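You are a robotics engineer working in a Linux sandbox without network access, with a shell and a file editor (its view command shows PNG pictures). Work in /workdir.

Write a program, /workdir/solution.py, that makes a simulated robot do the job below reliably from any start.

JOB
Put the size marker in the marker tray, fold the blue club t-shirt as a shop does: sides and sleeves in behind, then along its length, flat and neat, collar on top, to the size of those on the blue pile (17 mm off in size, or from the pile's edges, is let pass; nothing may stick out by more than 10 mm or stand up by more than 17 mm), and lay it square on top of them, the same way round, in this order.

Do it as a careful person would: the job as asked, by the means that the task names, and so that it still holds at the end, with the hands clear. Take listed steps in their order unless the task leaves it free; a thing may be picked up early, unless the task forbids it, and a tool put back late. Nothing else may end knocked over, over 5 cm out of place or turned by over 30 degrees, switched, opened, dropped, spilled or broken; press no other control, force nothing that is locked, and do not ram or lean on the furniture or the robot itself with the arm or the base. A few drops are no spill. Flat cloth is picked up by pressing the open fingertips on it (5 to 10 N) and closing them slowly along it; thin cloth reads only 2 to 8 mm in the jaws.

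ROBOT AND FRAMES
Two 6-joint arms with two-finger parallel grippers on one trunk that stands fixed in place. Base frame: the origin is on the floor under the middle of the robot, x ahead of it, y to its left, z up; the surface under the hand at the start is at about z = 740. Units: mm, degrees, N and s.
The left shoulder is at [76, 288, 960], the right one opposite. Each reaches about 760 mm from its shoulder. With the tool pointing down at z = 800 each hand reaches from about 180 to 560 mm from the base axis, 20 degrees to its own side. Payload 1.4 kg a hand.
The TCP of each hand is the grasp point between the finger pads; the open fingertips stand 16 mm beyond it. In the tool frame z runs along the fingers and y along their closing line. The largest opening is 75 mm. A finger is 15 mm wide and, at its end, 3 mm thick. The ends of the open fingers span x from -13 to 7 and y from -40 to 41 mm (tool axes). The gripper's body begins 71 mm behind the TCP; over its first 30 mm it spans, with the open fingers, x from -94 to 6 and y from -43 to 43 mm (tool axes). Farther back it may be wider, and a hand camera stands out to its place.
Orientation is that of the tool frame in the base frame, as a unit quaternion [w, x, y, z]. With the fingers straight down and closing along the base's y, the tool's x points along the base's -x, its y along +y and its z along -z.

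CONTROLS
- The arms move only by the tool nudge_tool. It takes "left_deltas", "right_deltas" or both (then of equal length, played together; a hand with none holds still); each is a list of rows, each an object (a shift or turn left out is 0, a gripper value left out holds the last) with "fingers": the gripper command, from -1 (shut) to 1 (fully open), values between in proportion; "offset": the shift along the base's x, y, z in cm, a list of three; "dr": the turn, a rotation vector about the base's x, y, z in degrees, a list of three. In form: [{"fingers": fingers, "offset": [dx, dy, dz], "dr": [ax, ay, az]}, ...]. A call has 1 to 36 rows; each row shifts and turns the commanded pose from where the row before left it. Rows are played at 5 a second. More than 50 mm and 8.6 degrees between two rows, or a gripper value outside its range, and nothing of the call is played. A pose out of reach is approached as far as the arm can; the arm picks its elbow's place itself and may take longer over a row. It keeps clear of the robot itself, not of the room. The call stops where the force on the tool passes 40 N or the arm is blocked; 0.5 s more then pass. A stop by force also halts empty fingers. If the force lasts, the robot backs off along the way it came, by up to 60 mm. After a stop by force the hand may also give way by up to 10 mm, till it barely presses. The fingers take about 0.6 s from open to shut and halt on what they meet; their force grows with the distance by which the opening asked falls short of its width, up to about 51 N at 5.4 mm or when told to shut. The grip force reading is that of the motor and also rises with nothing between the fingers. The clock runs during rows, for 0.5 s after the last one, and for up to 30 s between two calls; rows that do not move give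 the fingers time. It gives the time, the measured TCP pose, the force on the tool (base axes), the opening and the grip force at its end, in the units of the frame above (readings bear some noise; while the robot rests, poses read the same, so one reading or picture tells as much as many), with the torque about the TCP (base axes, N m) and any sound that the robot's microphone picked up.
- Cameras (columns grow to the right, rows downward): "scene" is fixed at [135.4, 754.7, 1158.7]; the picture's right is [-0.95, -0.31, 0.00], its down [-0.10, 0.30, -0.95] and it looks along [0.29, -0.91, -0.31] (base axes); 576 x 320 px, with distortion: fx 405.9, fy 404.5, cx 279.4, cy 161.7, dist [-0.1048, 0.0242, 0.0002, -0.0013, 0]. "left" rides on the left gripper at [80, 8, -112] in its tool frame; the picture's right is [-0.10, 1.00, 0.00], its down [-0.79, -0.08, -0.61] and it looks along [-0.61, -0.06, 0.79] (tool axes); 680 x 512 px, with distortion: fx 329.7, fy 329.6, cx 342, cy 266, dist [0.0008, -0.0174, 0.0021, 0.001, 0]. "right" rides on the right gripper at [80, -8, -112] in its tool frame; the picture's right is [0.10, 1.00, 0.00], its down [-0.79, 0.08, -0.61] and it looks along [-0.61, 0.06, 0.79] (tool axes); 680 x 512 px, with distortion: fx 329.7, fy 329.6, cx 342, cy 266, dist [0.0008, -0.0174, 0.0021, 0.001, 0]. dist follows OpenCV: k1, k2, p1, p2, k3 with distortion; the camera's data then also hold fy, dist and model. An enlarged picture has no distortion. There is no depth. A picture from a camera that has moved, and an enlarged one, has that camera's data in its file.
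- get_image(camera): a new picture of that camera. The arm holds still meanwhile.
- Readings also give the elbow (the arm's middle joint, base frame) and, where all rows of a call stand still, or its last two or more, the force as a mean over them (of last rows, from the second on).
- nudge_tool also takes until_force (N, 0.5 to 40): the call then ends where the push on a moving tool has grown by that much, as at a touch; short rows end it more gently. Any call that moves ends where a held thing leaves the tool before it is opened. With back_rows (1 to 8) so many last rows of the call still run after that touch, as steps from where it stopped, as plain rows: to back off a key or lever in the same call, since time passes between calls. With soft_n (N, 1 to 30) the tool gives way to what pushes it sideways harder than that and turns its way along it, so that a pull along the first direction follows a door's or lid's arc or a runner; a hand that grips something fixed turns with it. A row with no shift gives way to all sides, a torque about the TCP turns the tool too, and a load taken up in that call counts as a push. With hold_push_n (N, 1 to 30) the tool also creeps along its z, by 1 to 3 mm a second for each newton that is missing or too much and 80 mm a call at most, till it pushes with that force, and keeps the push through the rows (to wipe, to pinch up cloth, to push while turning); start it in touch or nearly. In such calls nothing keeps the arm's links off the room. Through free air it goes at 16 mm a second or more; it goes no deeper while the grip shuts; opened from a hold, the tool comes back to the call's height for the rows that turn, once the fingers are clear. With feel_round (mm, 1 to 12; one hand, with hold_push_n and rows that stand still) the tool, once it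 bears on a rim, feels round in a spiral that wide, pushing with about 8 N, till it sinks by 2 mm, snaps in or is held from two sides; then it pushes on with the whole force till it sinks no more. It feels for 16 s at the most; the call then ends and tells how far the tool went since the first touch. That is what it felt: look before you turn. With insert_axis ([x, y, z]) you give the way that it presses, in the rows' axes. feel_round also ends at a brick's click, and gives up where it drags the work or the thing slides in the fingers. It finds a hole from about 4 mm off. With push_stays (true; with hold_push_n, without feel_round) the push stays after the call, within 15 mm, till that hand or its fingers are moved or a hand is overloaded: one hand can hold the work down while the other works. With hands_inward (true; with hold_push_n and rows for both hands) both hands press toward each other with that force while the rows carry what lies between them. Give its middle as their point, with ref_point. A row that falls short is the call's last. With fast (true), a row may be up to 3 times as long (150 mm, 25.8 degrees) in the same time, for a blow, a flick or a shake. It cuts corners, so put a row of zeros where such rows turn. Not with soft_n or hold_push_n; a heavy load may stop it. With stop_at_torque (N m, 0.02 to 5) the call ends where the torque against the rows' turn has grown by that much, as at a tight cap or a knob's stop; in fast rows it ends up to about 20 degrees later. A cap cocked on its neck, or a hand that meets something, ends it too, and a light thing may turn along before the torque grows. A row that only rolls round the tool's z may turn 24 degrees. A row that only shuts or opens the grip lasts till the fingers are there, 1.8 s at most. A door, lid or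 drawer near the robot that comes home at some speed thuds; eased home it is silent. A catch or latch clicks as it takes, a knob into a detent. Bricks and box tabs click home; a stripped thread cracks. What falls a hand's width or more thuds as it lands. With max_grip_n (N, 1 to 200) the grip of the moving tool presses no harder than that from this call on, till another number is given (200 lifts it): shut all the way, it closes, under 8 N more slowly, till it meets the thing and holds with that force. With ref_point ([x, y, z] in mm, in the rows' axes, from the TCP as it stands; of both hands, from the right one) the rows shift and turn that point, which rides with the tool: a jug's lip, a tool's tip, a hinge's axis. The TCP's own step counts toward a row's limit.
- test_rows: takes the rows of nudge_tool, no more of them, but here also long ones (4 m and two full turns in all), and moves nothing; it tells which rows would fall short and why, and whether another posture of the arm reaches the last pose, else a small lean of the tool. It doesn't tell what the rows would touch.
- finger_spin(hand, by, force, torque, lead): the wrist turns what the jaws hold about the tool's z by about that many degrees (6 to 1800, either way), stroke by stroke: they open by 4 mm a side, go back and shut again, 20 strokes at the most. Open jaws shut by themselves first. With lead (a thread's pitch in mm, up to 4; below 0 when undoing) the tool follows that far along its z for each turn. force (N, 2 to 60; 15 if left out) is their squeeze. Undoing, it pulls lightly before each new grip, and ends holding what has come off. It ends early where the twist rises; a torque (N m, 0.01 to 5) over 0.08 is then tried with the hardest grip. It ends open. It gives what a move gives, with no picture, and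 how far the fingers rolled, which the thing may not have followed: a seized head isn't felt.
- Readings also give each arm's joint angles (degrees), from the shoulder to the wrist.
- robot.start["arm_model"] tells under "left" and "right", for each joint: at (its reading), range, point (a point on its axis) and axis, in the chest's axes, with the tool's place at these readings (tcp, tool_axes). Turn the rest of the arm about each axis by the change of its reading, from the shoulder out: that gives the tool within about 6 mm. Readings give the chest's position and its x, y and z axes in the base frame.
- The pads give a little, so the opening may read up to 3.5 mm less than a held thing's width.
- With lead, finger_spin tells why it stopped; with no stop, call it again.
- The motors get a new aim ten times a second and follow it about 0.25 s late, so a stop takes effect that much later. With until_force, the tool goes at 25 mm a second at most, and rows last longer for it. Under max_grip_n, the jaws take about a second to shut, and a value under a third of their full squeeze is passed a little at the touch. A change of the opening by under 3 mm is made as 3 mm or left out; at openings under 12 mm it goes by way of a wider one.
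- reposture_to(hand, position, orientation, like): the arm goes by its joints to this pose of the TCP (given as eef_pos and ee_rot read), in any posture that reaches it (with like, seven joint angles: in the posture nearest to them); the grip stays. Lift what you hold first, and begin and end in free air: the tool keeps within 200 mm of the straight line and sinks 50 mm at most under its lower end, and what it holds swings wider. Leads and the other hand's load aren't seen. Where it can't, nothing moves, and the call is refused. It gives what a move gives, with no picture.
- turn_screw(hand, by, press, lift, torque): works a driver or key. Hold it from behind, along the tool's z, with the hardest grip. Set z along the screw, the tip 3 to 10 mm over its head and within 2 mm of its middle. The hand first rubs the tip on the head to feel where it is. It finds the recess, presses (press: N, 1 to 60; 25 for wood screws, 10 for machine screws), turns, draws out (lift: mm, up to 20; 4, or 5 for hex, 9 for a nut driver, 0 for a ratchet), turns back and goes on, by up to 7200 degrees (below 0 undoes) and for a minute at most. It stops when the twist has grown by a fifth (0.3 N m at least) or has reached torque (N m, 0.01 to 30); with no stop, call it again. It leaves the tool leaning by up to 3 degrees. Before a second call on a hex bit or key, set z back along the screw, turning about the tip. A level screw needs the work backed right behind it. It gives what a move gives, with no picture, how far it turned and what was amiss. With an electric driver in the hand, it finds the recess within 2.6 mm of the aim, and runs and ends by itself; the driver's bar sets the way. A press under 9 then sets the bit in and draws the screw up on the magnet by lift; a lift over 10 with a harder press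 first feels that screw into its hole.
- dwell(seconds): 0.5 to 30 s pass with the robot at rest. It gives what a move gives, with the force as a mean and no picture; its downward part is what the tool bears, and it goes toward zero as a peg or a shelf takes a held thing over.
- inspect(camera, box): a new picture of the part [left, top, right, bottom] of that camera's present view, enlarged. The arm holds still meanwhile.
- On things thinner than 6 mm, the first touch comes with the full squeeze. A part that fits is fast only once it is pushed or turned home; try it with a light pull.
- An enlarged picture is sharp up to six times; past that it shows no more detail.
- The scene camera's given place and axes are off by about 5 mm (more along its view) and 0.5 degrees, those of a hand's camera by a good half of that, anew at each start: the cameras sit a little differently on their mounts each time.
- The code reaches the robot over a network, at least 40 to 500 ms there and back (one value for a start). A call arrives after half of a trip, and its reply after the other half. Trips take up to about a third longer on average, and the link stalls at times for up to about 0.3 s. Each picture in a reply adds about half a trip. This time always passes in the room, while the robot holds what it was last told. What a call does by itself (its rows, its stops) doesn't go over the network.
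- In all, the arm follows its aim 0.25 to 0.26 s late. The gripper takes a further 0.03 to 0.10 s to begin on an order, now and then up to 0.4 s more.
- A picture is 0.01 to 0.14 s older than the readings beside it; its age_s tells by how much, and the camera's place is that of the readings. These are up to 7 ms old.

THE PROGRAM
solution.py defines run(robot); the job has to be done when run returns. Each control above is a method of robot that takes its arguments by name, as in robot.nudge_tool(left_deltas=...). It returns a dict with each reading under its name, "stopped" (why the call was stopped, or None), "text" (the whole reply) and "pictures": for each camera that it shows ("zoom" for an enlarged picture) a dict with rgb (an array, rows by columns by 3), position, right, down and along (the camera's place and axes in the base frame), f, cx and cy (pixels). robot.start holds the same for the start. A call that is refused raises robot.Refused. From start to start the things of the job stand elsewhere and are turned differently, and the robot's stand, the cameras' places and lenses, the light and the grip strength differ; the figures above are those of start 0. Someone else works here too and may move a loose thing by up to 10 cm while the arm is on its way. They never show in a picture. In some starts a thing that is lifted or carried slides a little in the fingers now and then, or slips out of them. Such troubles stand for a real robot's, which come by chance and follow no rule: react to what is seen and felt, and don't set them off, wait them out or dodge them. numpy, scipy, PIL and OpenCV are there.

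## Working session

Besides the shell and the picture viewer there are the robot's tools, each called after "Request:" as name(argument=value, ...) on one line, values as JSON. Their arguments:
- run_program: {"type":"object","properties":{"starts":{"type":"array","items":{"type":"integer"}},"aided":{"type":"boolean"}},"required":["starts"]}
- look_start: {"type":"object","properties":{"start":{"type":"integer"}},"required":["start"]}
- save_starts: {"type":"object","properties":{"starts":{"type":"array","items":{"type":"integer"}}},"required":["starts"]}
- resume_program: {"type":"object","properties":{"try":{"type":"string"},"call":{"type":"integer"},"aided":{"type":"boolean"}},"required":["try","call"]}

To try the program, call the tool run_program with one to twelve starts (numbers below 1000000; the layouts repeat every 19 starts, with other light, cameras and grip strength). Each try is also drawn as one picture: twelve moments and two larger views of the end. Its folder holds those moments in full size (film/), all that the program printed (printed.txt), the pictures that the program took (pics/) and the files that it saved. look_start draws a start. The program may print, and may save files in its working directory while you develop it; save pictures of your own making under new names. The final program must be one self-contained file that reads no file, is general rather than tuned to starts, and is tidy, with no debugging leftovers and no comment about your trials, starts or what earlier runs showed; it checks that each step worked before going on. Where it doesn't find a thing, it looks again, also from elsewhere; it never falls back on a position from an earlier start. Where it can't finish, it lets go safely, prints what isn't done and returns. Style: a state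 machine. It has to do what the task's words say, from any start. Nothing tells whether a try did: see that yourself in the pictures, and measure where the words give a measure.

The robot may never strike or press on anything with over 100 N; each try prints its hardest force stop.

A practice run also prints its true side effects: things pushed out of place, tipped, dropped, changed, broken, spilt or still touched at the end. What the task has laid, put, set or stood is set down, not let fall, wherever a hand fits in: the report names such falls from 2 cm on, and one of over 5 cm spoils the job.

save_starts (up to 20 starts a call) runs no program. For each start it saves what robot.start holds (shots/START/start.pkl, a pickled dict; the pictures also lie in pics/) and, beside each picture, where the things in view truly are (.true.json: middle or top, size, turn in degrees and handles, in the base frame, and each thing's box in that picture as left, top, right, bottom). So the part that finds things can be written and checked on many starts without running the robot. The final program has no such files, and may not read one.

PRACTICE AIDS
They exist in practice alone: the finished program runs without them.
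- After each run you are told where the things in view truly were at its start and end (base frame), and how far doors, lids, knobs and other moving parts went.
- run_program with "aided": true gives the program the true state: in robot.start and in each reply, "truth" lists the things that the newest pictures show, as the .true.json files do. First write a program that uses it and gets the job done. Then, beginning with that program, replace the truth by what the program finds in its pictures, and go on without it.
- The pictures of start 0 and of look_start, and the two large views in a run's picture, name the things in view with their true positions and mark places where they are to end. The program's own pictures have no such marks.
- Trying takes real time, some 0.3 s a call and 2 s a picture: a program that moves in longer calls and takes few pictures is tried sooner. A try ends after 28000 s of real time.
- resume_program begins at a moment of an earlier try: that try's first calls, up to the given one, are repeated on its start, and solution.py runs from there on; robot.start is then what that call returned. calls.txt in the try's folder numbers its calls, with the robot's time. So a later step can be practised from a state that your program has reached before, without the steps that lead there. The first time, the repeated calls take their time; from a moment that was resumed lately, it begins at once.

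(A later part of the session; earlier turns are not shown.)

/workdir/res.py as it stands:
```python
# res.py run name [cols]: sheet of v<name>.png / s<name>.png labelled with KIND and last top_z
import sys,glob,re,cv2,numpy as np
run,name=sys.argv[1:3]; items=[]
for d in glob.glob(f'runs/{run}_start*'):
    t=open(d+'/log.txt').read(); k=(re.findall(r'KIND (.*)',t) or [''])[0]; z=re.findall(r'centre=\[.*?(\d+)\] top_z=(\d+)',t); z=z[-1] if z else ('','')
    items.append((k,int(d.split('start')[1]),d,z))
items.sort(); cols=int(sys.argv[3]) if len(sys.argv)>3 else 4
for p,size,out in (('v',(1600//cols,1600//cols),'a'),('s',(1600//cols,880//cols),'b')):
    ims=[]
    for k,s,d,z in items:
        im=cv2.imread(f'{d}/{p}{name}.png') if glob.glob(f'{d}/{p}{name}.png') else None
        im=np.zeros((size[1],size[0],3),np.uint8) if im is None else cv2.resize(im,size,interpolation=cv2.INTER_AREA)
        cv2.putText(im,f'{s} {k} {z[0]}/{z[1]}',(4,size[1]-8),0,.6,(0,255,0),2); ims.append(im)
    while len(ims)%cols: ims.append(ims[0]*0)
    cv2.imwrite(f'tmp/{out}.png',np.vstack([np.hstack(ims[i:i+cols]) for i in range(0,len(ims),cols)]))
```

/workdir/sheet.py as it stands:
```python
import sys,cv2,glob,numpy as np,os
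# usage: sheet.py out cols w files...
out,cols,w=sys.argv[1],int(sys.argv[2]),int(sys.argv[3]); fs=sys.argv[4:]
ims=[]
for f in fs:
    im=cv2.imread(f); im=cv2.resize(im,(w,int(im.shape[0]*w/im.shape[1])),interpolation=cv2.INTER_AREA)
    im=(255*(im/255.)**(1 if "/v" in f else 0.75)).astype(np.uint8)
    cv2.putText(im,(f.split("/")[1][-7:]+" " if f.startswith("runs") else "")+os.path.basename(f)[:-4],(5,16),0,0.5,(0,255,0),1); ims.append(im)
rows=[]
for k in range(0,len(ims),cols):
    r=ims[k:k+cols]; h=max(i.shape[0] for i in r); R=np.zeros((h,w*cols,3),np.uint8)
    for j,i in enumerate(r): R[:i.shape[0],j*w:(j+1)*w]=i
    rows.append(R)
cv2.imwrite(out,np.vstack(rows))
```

View /workdir/tmp/a.png

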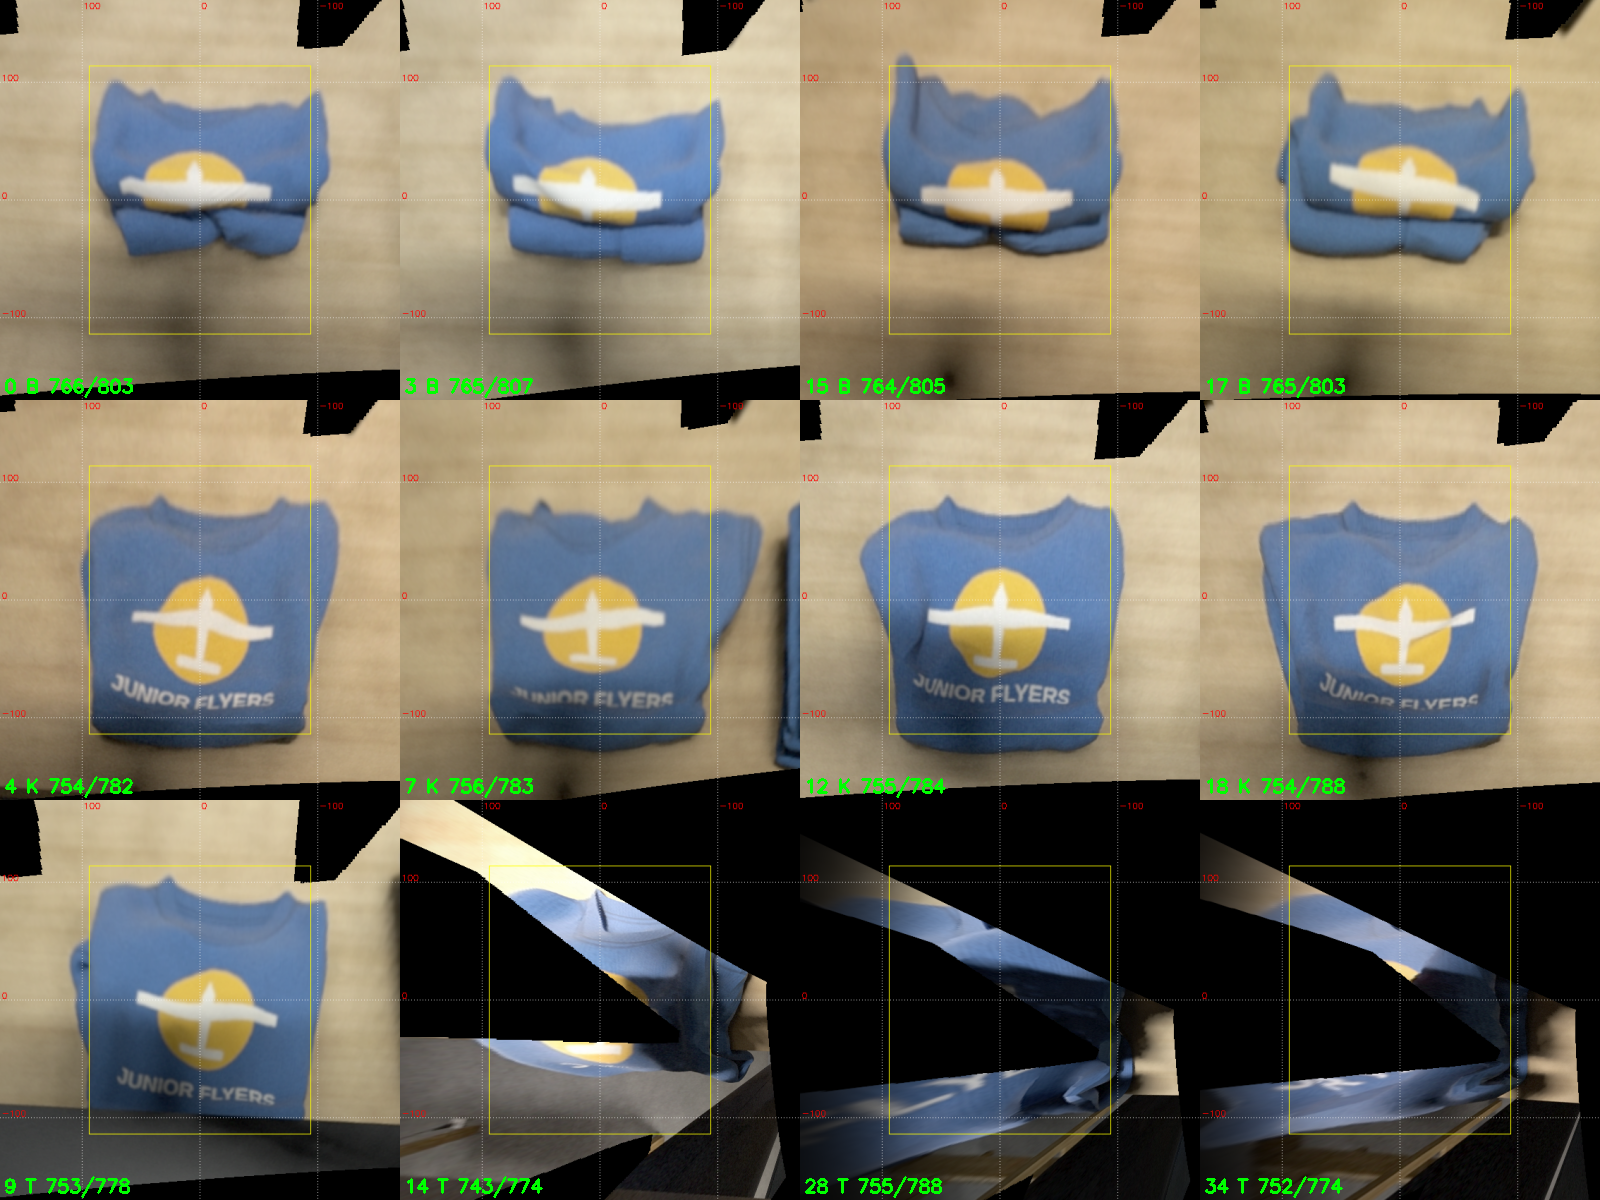

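```bash
cd /workdir; python3 sheet.py tmp/a.png 4 400 $(for n in s4 s5; do for s in 9 14 28 34; do echo runs/020_start$s/$n.png; done; done) $(for s in 9 14 28 34; do ls runs/020_start$s/pics/*_scene.png | tail -1; done); grep -A60 "found v4" runs/020_start9/log.txt | grep -vE "hover|above|near|aim" | cut -c1-185 | head -30
```

```text
found v4 [549.6  31.7   0.5] [ 92.4  83.  -87.6 100.5] off [ 4.6 11.7 -5.5]
49 [pinch {'left': 40, 'right': 40} push10 n4 wait7] t=105.5 rt=102  | l [411.6  61.7 743.9] F[-1  2 12] w6.1 g24.0 | r [417.2 -32.2 745.2] F[-1 -3 12] w4.1 g51.5
   truth centre=[549, 20, 747] top_z=766 own_corners=[[349, 34, 742], [342, -33, 742], [658, 68, 752], [652, -5, 741]] lies_open=0.47 neck=[740, 26, 742]
span 113.8996725809811 94.0260932984615
   tight tuck [44.8 40.4 21.4 99.4]
50 [tuck] t=109.6 rt=33  | l [348.5  67.8 758.7] F[ 1 -2  2] w6.1 g23.2 | r [352.2 -44.1 759.2] F[0 0 1] w4.1 g51.1
   truth centre=[487, 12, 749] top_z=776 own_corners=[[394, 46, 741], [387, -62, 751], [591, 56, 752], [583, -17, 741]] lies_open=0.43 neck=[672, 10, 742]
51 [open] t=110.9 rt=9  | l [349.8  69.9 757. ] F[-2  0  1] w26.1 g0.1 | r [353.5 -46.  758.1] F[-1  0  1] w26.1 g0.1
   truth centre=[489, 12, 749] top_z=775 own_corners=[[399, 48, 742], [395, -65, 747], [591, 56, 752], [583, -17, 741]] lies_open=0.43 neck=[672, 11, 742]
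52 [off] t=113.0 rt=11  | l [341.1  96.2 836.4] F[-1  0 -1] w26.1 g0.0 | r [349.  -73.2 835.1] F[ 0  0 -2] w26.1 g0.0
   truth centre=[488, 12, 750] top_z=782 own_corners=[[399, 48, 741], [394, -64, 751], [591, 56, 752], [583, -17, 741]] lies_open=0.43 neck=[672, 11, 742]
hem [-61.6  39.6 -67.7 -72.4]
   truth centre=[488, 12, 749] top_z=782 own_corners=[[399, 48, 741], [394, -64, 750], [591, 56, 752], [583, -17, 741]] lies_open=0.43 neck=[672, 11, 742]
61 [pinch {'left': 40, 'right': 40} push10 n4 wait7] t=126.7 rt=54  | l [452.2  63.3 744.1] F[-1  1  9] w3.8 g32.0 | r [461.7 -40.  744.9] F[-2 -2 12] w4.6 g32.3
   truth centre=[486, 12, 749] top_z=786 own_corners=[[399, 48, 742], [396, -64, 744], [582, 54, 752], [572, -19, 741]] lies_open=0.41 neck=[661, 6, 742]
span 113.71270402796796 103.75317283130092
62 [roll] t=130.8 rt=24  | l [269.3  63.  833.5] F[ 2 -3  0] w3.8 g32.5 | r [276.  -58.9 830.7] F[ 2  3 -1] w4.6 g31.7
   truth centre=[331, 7, 774] top_z=847 own_corners=[[374, 60, 755], [367, -67, 761], [364, 41, 756], [377, -18, 744]] lies_open=0.26 neck=[450, -9, 742]
   truth centre=[331, 7, 774] top_z=847 own_corners=[[374, 60, 755], [368, -67, 760], [364, 41, 756], [377, -18, 744]] lies_open=0.26 neck=[450, -9, 742]
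     eased [ 0.8 24.5 -5.3  0.2 18.1  7.3] 0.4
   tight roll [37.6 34.8 19.  17.4]
64 [roll] t=134.2 rt=20  | l [199.4  56.4 760.4] F[-2  2  1] w3.8 g31.5 | r [205.7 -59.6 761.9] F[-1 -1  2] w3.8 g52.2
   truth centre=[284, 4, 753] top_z=777 own_corners=[[329, 57, 759], [326, -71, 755], [322, 38, 754], [342, -22, 746]] lies_open=0.29 neck=[399, -15, 742]
65 [open] t=135.5 rt=8  | l [197.6  57.4 760.3] F[-1  0  1] w25.8 g0.1 | r [204.  -60.3 762.2] F[-2 -1  1] w25.8 g0.0
   truth centre=[285, 4, 753] top_z=778 own_corners=[[330, 58, 759], [328, -72, 755], [323, 38, 754], [342, -22, 745]] lies_open=0.3 neck=[400, -15, 742]
     eased [ 0.7 23.8 -6.6 -0.2 13.7  3.3] 3.2
     eased [ 0.  24.5 -9.3 -0.  10.3  3.9] 3.4
   tight off [41.8 37.2 24.1  9.7]
66 [off] t=137.7 rt=8  | l [187.4  79.4 836.9] F[-1  0 -1] w25.8 g0.2 | r [193.  -80.2 840.5] F[ 0  0 -1] w25.8 g0.0
   truth centre=[285, 4, 753] top_z=778 own_corners=[[331, 58, 759], [328, -72, 755], [323, 38, 754], [342, -22, 745]] lies_open=0.31 neck=[400, -15, 742]
```

View /workdir/tmp/a.png

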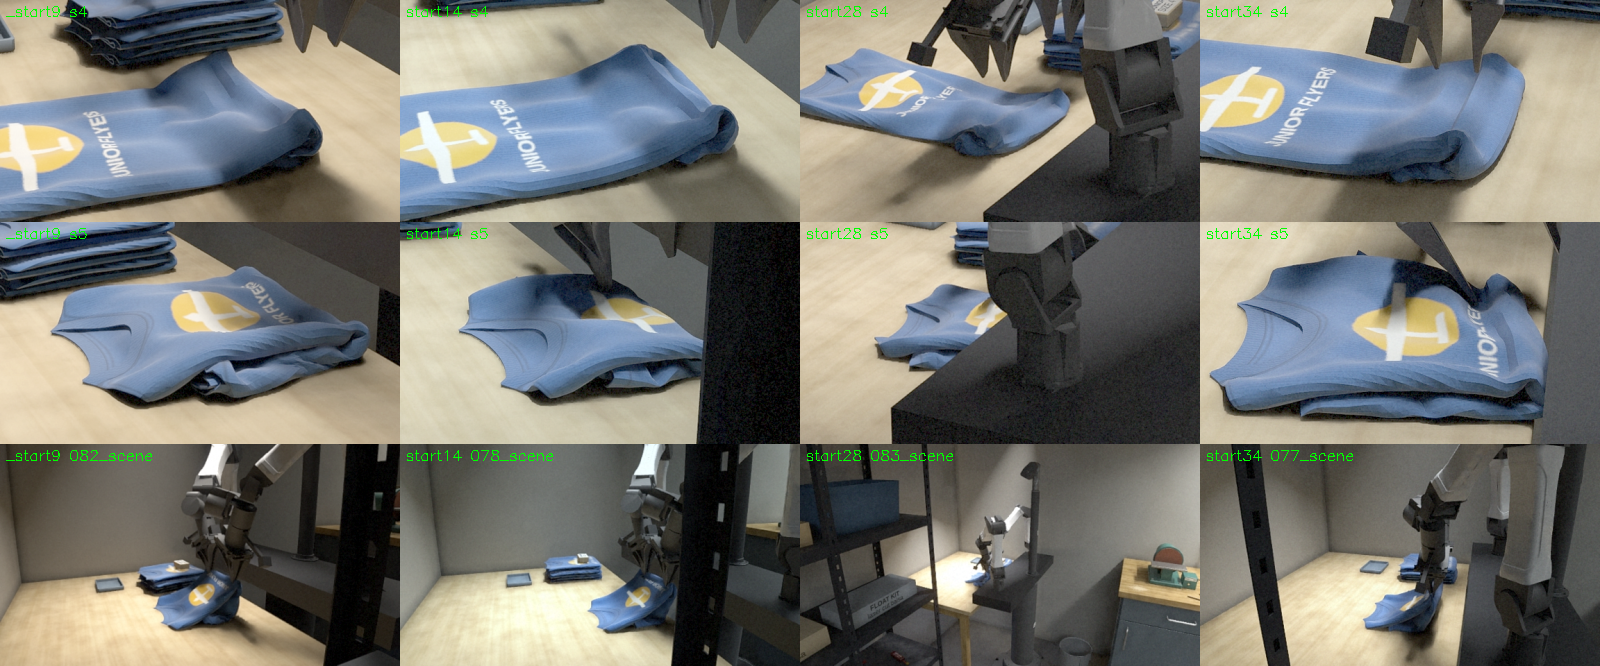

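```bash
cd /workdir && sed -n '/^def watch_pose/,$p' part2.py; sed -n '/^def edges_on/,/^def match_shirt/p' core.py
```

```text
def watch_pose(arm, target, facing=0.0, height=1020.0):
    """A pose from which the hand camera has the target in the free part of its picture."""
    best = (-np.inf, None)
    for lean in sorted(range(-32, 50, 4), key=abs):
        axes = tool_axes(facing, lean, facing)
        camera_height = height + (axes @ ([80, 0, -112] - TIP))[2] - target[2]
        camera = target - camera_height * np.tan(np.radians(19 + lean)) * toward(facing) + camera_height * UP
        pose = Pose(camera - axes @ ([80, 0, -112] - TIP), axes)
        spare = arm.solve(pose)[1]
        if spare > 10:
            return pose
        best = max(best, (spare, pose), key=lambda item: item[0])
    return best[1]


def fit_shirt(edges, shirt, doubt=(100, 100, 30), fold_doubt=(10, 40)):
    """Moves the shirt and its folds onto the edges seen; also gives each edge point's distance from the result."""
    points, normals = edges
    frame, folds = shirt.frame, np.array(shirt.folds, float).reshape(-1, 2)
    prior = 12 / np.r_[doubt, np.tile(fold_doubt, len(folds))]
    moved = np.zeros(len(prior))
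    for reach in (30, 20, 14, 10, 7, 5, 4, 3, 3):
        model, outward, owners = visible_edges(folds)
        local = frame.local(points)
        tree = cKDTree(np.c_[model, 20 * outward])
        distance, nearest = tree.query(np.c_[local, 20 * normals @ turn(frame.yaw * UP)[:2, :2]])
        normal, offset = outward[nearest], local - model[nearest]
        weight = (distance < 4 * reach + 10) / (1 + (offset ** 2).sum(1) / reach ** 2)
        slopes = np.c_[normal, np.radians(local[:, 0] * normal[:, 1] - local[:, 1] * normal[:, 0])]
        for index in range(len(folds)):
            slopes = np.c_[slopes, (owners[nearest] == index)[:, None] * np.c_[slopes[:, 2], np.ones(len(local))]]
        step = np.linalg.lstsq(np.vstack([slopes * weight[:, None], np.diag(prior)]),
                               np.r_[(offset * normal).sum(1) * weight, -prior * moved], rcond=None)[0]
        moved += step
        frame, folds = frame.moved(*step[:3]), folds + step[3:].reshape(-1, 2)
    return Shirt(frame, folds), np.linalg.norm(offset, axis=1)
def edges_on(view, z):
    """The cloth's edges in a view as points at height z, with their outward normals."""
    pixels, normals = view.cloth_edges()
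    if not len(pixels):
        return np.zeros((0, 2)), np.zeros((0, 2))
    points = view.on_plane(pixels, z)[:, :2]
    along = view.on_plane(pixels + normals[:, ::-1] * [1, -1], z)[:, :2] - points
    normals = along[:, ::-1] * [1, -1]
    return points, normals / (np.linalg.norm(normals, axis=1)[:, None] + 1e-9)


def hit_plane(centre, directions, z):
    return centre + directions * ((z - centre[2]) / np.minimum(directions[:, 2], -1e-3))[:, None]


def grid_on(frame, along, across, z):
    """Points of a level grid: rows run along the frame, columns across it."""
    flat = frame.world(np.stack(np.meshgrid(along, across, indexing="ij"), -1))
    return np.dstack([flat, np.full(flat.shape[:2], z)])


def gripper_hulls(opening):
    """Convex parts of the gripper that its own camera sees, in the tool frame."""
    half = opening / 2
    finger = np.array([(4, half, 16), (4, half + 3, 16), (-8, half, 16), (10, half + 24, -66), (10, half, -66),
                       (8, half + 16, -45), (-40, half, -10), (-90, half, -66), (-20, half + 24, -75)])
    body = np.array([(x, y, z) for x in (14, -60) for y in (-46, 46) for z in (-66, -90)], float)
    return [finger, finger * [1, -1, 1], body]


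# ---------------------------------------------------------------- the flat shirt as a measure

Shirt = namedtuple("Shirt", "frame folds")  # each fold: the bearing of its outward normal, its distance from the middle


def visible_edges(folds=()):
    """Points on the edges that the shirt shows from above, their outward normals, and the fold they lie on or -1."""
    corners = [(corner, -1) for corner in OUTLINE]
    for index, (angle, distance) in enumerate(folds):
        kept = []
        for (start, owner), (end, _) in zip(corners, corners[1:] + corners[:1]):
            before, after = start @ toward(angle)[:2] - distance, end @ toward(angle)[:2] - distance
            if before <= 0:
                kept.append((start, owner))
            if (before <= 0) != (after <= 0):
                kept.append((start + before / (before - after) * (end - start), index if before <= 0 else owner))
        corners = kept
    ring = np.array([toward(angle)[:2] for angle in range(0, 360, 2)])
    points, normals, owners = [[DISC_ALONG, 0] + DISC_RADIUS * ring], [-ring], [np.full(len(ring), -1)]
    for (start, owner), (end, _) in zip(corners, corners[1:] + corners[:1]):
        length = np.linalg.norm(end - start) + 1e-9
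        shares = np.arange(0.75, length, 1.5) / length
        points.append(start + shares[:, None] * (end - start))
        normals.append(np.tile((end - start)[::-1] * [-1, 1] / length, (len(shares), 1)))
        owners.append(np.full(len(shares), owner))
    return np.vstack(points), np.vstack(normals), np.concatenate(owners)


EDGE_POINTS, EDGE_NORMALS, _ = visible_edges()
EDGE_TREE = cKDTree(EDGE_POINTS)


def match_shirt(views, cell=8.0):
```

```bash
cd /workdir && ls && cat mk.sh && wc -l *.py
```

```text
cal1.py
cal2.py
cal3.py
cal4.py
cal5.py
core.py
crop.py
dev.py
devkit.py
e1.py
e10.py
e11.py
e12.py
e13.py
e14.py
e15.py
e16.py
e2.py
e3.py
e4.py
e5.py
e6.py
e7.py
e8.py
e9.py
fake.py
kin.py
lib0.py
mk.sh
ops1.py
ops2.py
ops3.py
ops4.py
ops5.py
ops6.py
part2.py
pics
res.py
runs
sheet.py
shots
show.sh
solution.py
start0
t1.py
t10.py
t11.py
t12.py
t13.py
t2.py
t3.py
t4.py
t5.py
t6.py
t7.py
t8.py
t9.py
tips.py
tmp
vis.py
#!/bin/bash
rm -f tmp/claim_*; cat core.py part2.py devkit.py "$@" > solution.py
    72 cal1.py
    36 cal2.py
    37 cal3.py
    46 cal4.py
    14 cal5.py
   503 core.py
    14 crop.py
     9 dev.py
   108 devkit.py
    24 e1.py
    15 e10.py
    22 e11.py
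    23 e12.py
    22 e13.py
    19 e14.py
     7 e15.py
     8 e16.py
    16 e2.py
    14 e3.py
    17 e4.py
    29 e5.py
    26 e6.py
    44 e7.py
    36 e8.py
    17 e9.py
    25 fake.py
    32 kin.py
   143 lib0.py
    38 ops1.py
    92 ops2.py
    81 ops3.py
    23 ops4.py
    56 ops5.py
    64 ops6.py
    91 part2.py
    15 res.py
    14 sheet.py
  1026 solution.py
    15 t1.py
    23 t10.py
    13 t11.py
    24 t12.py
    11 t13.py
     9 t2.py
     7 t3.py
     5 t4.py
    20 t5.py
    14 t6.py
    46 t7.py
    22 t8.py
    13 t9.py
    12 tips.py
    31 vis.py
  3143 total
```

```bash
cd /workdir && cat ops5.py ops6.py e16.py
```

```text
import json
from scipy import optimize
def setup(robot):
    rig=begin(robot); S=calibrated(rig); L=layout(S)
    things=[o for c in ['scene','left','right'] for o in json.load(open(f'/workdir/shots/{L}/pics/000_{c}.true.json'))['things']]
    T=shirt_truth([o for o in things if o['name']=='blue club t-shirt'][0])
    rig.mine=lambda p: S.world(T.local(np.array(p,float))); rig.dyaw=S.yaw-T.yaw
    rig.frame_of=lambda o: Frame(*rig.mine(o['centre']),o['yaw']+90+rig.dyaw)
    rig.S,rig.L,rig.edge,rig.left_edge=S,L,TRAYS[L][0]-380,TRAYS[L][1]+775
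    rig.pile=rig.frame_of(max([o for o in things if o['name']=='folded club t-shirt'],key=lambda o:o['centre'][2]))
    rig.wall=rig.mine((330,TRAYS[L][1]-175))[1]; rig.tray=Frame(*rig.mine(TRAYS[L]),0)
    for o in things: rig.robot.seen.setdefault(o['name'],o)
    return rig
def do_marker(rig):
    rig.look('scene'); marker_to_tray(rig,rig.frame_of(rig.robot.seen['size marker']),rig.tray)
def nip2(rig, widths, push=8):
    pinch(rig, widths, push, 4, 7, axis=True)
    if rig.state['stopped']: rig.robot.tag='reclose'; rig.play({h: [{'fingers': -1}] for h in widths})
def outward(arm, tip, axes, spare=5):
    return pitched(arm, tip, axes, bearing(np.array(tip)-arm.base), 0, spare)
def eased(rig, wanted, spare=6, gap=14):
    """The poses nearest in turn to those wanted that the arms can take side by side."""
    hands = list(wanted)
    def poses(v): return {h: Pose(wanted[h].tip, turn(v[3*i:3*i+3]) @ wanted[h].axes) for i, h in enumerate(hands)}
    def faults(v):
        P = poses(v); B = {h: rig.arms[h].balls(P[h]) for h in hands}; out = []
        for h in hands:
            out += [spare - rig.arms[h].solve(P[h])[1], (20 - gap_to_stand(B[h])) / 3, (rig.wall + 15 - (B[h][:, 1] - B[h][:, 3]).min()) / 3]
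        if len(hands) == 2: out.append((gap - gap_between(*B.values())) / 3)
        return np.maximum(out, 0)
    v = np.zeros(3 * len(hands))
    if faults(v).any(): v = optimize.least_squares(lambda v: np.r_[v / 12, faults(v)], v, x_scale=10, max_nfev=30, xtol=1e-3, ftol=1e-3).x
    if np.abs(v).max() > 8: log('     eased', v, faults(v).max().round(1))
    return poses(v)
def end_views(rig, F, z, name):
    go(rig, 'look', {'left': rest_pose(rig.arms['left'])})
    top_view(rig, F, 'v'+name, z+20); side_view(rig, F, 's'+name, z+10)
def carry2(rig, F, pile, kind, half=98, push=10):
    xp, t, w, along = {1: (48, half-32, 52, 1), 2: (70, half-26, 56, 1), 3: (62, half-35, 50, 0), 4: (62, half-19, 50, 0), 6: (0, half-25, 50, 0)}[kind]
    def at(G, d, z, pitch, t):
        def one(h, m):
            axes = tool_axes(G.yaw-m*90, 22, G.yaw-m*90) if along else tool_axes(G.yaw, 4, G.yaw-m*90)
            return Pose(G.at(d, m*t, z), turn(pitch*toward(G.yaw-90))@axes)
        return eased(rig, each(one))
    P = at(F, xp, 755, 0, t); descend(rig, P, {h: w for h in HANDS}); nip2(rig, {h: w for h in HANDS}, push)
    t = np.linalg.norm(rig.pose('left').tip-rig.pose('right').tip)/2+2; L = xp+114-(20 if along else 0); top = 802; log('span', 2*t); x0 = -102
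    if kind == 6:
        run_ways(rig, 'lift', [at(F, 0, 800, 0, t), at(F, 0, 930, 0, t)], step=18); rig.look('scene')
        run_ways(rig, 'lay', [at(pile, 30, 930, 0, t), at(pile, 0, 822, 0, t)], step=15); end = 0
    else:
        pitch = 20 if along else 40; end = xp
        run_ways(rig, 'lift', [at(F, xp-4, 785, 4, t), at(F, xp-55, 870, pitch*.6, t), at(F, -95, top+L+30, pitch, t)], step=18); rig.look('scene')
        run_ways(rig, 'over', [at(pile, x0, top+L+30, pitch, t), at(pile, x0, top+L+8, pitch, t)], step=18); rig.look('scene')
        run_ways(rig, 'lay', [at(pile, x0+L*np.sin(a)*k, top+18+(L-14)*np.cos(a)*k, pitch*np.cos(a), t) for a, k in zip(np.radians([20, 45, 70]), (.97, .95, .95))]+[at(pile, end, top+20, 0, t-2)], step=14)
    rig.robot.tag = 'open'; rig.play(each(lambda h, m: [{'fingers': finger_command(w*.7)}] * 2))
    run_ways(rig, 'off', [at(pile, end+(8 if kind == 2 else 0), top+45, 0, t+(6 if kind in (4, 6) else 0)), at(pile, end, top+110, 0, t+10)], step=15)
def pair(rig, F, d, t, z, lean, pitch=0):
    return eased(rig, each(lambda h, m: Pose(F.at(d, m*t, z), turn(pitch*toward(F.yaw-90)) @ tool_axes(F.yaw-m*90, lean, F.yaw-m*90))))
def line_of(shirt, s):
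    (a1, w1), (a2, w2) = shirt.folds[:2]; t1 = (w1 - s*np.cos(np.radians(a1)))/np.sin(np.radians(a1)); t2 = (w2 - s*np.cos(np.radians(a2)))/np.sin(np.radians(a2))
    return shirt.frame.moved(s, (t1+t2)/2, (a1+a2)/2), (t1-t2)/2
def take(rig, shirt, s, inset, w=40, push=10):
    F, half = line_of(shirt, s); t = half-inset; lean = np.interp(t, [35, 50, 70], [38, 30, 20]); W = {h: w for h in HANDS}
    aim(rig, shirt, pair(rig, F, 0, t, 750, lean), W, 749); nip2(rig, W, push)
    l, r = rig.pose('left').tip, rig.pose('right').tip; log('span', 2*t, np.linalg.norm(l-r))
    if min(rig.opening(h) for h in HANDS) < 1.3: raise Trouble('missed')
    return Frame(*((l+r)/2)[:2], F.yaw), max(t, np.linalg.norm(l-r)/2), lean
def leave(rig, F, d, t, z, lean, w=26, back=8):
    rig.robot.tag = 'open'; rig.play(each(lambda h, m: [{'fingers': finger_command(w)}] * 2))
    run_ways(rig, 'off', [pair(rig, F, d-back, t+8, z+28, lean), pair(rig, F, d-back, t+25, z+80, lean)], step=15)
def halveK(rig, shirt, inset=45, S0=-10, h=240, fwd=45):
    F, t, lean = take(rig, shirt, S0, inset)
    def at(d, z, pitch=0, p=1.5): return pair(rig, F, d, t+p, 745+z, lean, pitch)
    run_ways(rig, 'lift', [at(0, 30), at(fwd*.45, 120, 8), at(fwd, h, 16)], step=20); rig.look('scene')
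    run_ways(rig, 'lay', [at(fwd-30, h-30, 14), at(fwd-135, 105, 6), at(fwd-195, 40), at(fwd-215, 16, 0, 0)], step=16)
    leave(rig, F, fwd-215, t, 761, lean)
    return F.moved(fwd-215+98)
def halveB(rig, shirt, sp=105, inset=42, fwd=-40):
    F, t, lean = take(rig, shirt, sp, inset, 44, 12); H = 226+sp; h1 = 227-sp+30; G = F.moved(fwd-105)
    def at(d, z, pitch=0, p=1.5): return pair(rig, G, d, t+p, 745+z, lean, pitch)
    run_ways(rig, 'lift', [at(105-fwd, 30), at(105-fwd*.3, 150, 12), at(112, H+12, 25)], step=22); rig.look('scene')
    run_ways(rig, 'lay', [at(80, H-35, 20), at(-45, h1+20, 5), at(-30, h1), at(88, h1, 10)], step=18); rig.look('scene')
    run_ways(rig, 'lay', [at(75, h1-35, 8), at(sp-113+25, 62), at(sp-113, 34, 0, 0)], step=14); rig.look('scene')
    leave(rig, G, sp-113, t, 779, lean, 44, 0)
    return G
def halveT(rig, shirt, inset=35, L1=85):
    F, t, lean = take(rig, shirt, -226+L1, inset)
    def at(d, z, pitch=0, p=1.5): return pair(rig, F, d, t+p, 745+z, lean, pitch)
    run_ways(rig, 'tuck', [at(0, 30), at(25, L1+12), at(5, L1-15), at(-45, 40), at(-62, 16, 0, 0)], step=16)
    leave(rig, F, -62, t, 761, lean); rig.look('scene')
    n = rig.mine(rig.robot.seen['blue club t-shirt']['neck']); shirt = Shirt(shirt.frame.moved(*(shirt.frame.local(n)-[211, 0])), shirt.folds); side_view(rig, shirt.frame.moved(-60), 's4')
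    hem = shirt.frame.local(rig.mine(np.array(rig.robot.seen['blue club t-shirt']['own_corners'])[:2])); log('hem', hem.ravel())
    F, t, lean = take(rig, shirt, -10, inset); e = hem[:, 0].mean()+10-205
    run_ways(rig, 'roll', [at(-5, 30), at(-60, 100), at(e+125, 125), at(e+80, 95)], step=16); rig.look('scene')
    run_ways(rig, 'roll', [at(e+20, 40), at(e, 16, 0, 0)], step=14)
    leave(rig, F, e, t, 761, lean)
    return F.moved(e+98)
def slide3(rig, frames, spots, facing, z0=746, push=4, step=12, stretch=5):
    u = np.subtract(spots['left'], spots['right']); u = u/np.linalg.norm(u)*stretch/2
    def at(F, k):
        def one(h, m):
            p = F.at(*(spots[h]+m*u*k), z0); f = F.yaw+facing[h]; b = bearing(p-rig.arms[h].base)
            return rig.arms[h].reaching(p, f, heading=f if abs(wrapped(f-b)) < 90 else f+180, spare=10)
        return each(one)
    descend(rig, at(frames[0], 0), {h: 40 for h in HANDS}, last=1); ws = []
    for a, b in zip(frames, frames[1:]): ws += [Frame(*(np.array(a)+t*(np.array(b)-a))) for t in np.linspace(0, 1, 5)[1:]]
    ws = [at(F, (i+1)/len(ws)) for i, F in enumerate(ws)]; ways = {h: [w[h] for w in ws] for h in HANDS}; log('   check', check(rig, ways))
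    rows = rig.rows_along(ways, step); rig.robot.tag = 'slide'
    rig.play({h: [STILL]*6+rows[h]+[STILL] for h in rows}, hold_push_n=push, insert_axis=[0, 0, -1])
    log('   slid', *[rig.pose(h).tip-ws[-1][h].tip for h in HANDS])
    go(rig, 'up', {h: lifted(rig.pose(h), 40) for h in spots}, step=20)
def make_strip(rig, W=86, skew=1.5, total=168, skew2=-2):
    go(rig,'rest',{h:rest_pose(rig.arms[h]) for h in HANDS})
    goal=Frame(rig.edge+275,min(max(rig.pile.y+95+290,80),rig.left_edge-270),90)
    slide3(rig,[rig.S,goal],{'left':np.array((150,100)),'right':np.array((-170,-110))},{'left':-40,'right':-20},743,stretch=8)
    sh=find(rig,Shirt(goal._replace(yaw=85),[]),743,'v1')
    sh=under(rig,sh,1,W,drag=sh.frame.at(0,W)[0]-max(295,rig.edge+70),skew=skew)
    sh=find(rig,sh,747,'v2')
    sh=under(rig,sh,-1,total-sh.folds[0][1],h=168,skew=sh.folds[0][0]-90+skew2)
    return find(rig,sh,749,'v3')
def run(robot):
    V=variant(); rig=setup(robot); kind='KBT'[V%3]; log('KIND',kind)
    sh=make_strip(rig,**(dict(W=86,skew=0,total=166,skew2=1) if kind=='K' else {}))
    goal=Frame({'K':max(455,rig.edge+235),'B':max(430,rig.edge+210),'T':545}[kind],20,2)
    slide3(rig,[sh.frame,Frame((sh.frame.x+goal.x)/2,sh.frame.y-10,30),goal],{'left':np.array((130 if kind!='T' else 70,35)),'right':np.array((-130 if kind!='T' else -170,-35))},{'left':-40,'right':-20})
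    sh=find(rig,Shirt(goal._replace(yaw=6),sh.folds),749,'v4')
    F={'K':halveK,'B':halveB,'T':halveT}[kind](rig,sh)
    end_views(rig,F,740,'5')
```

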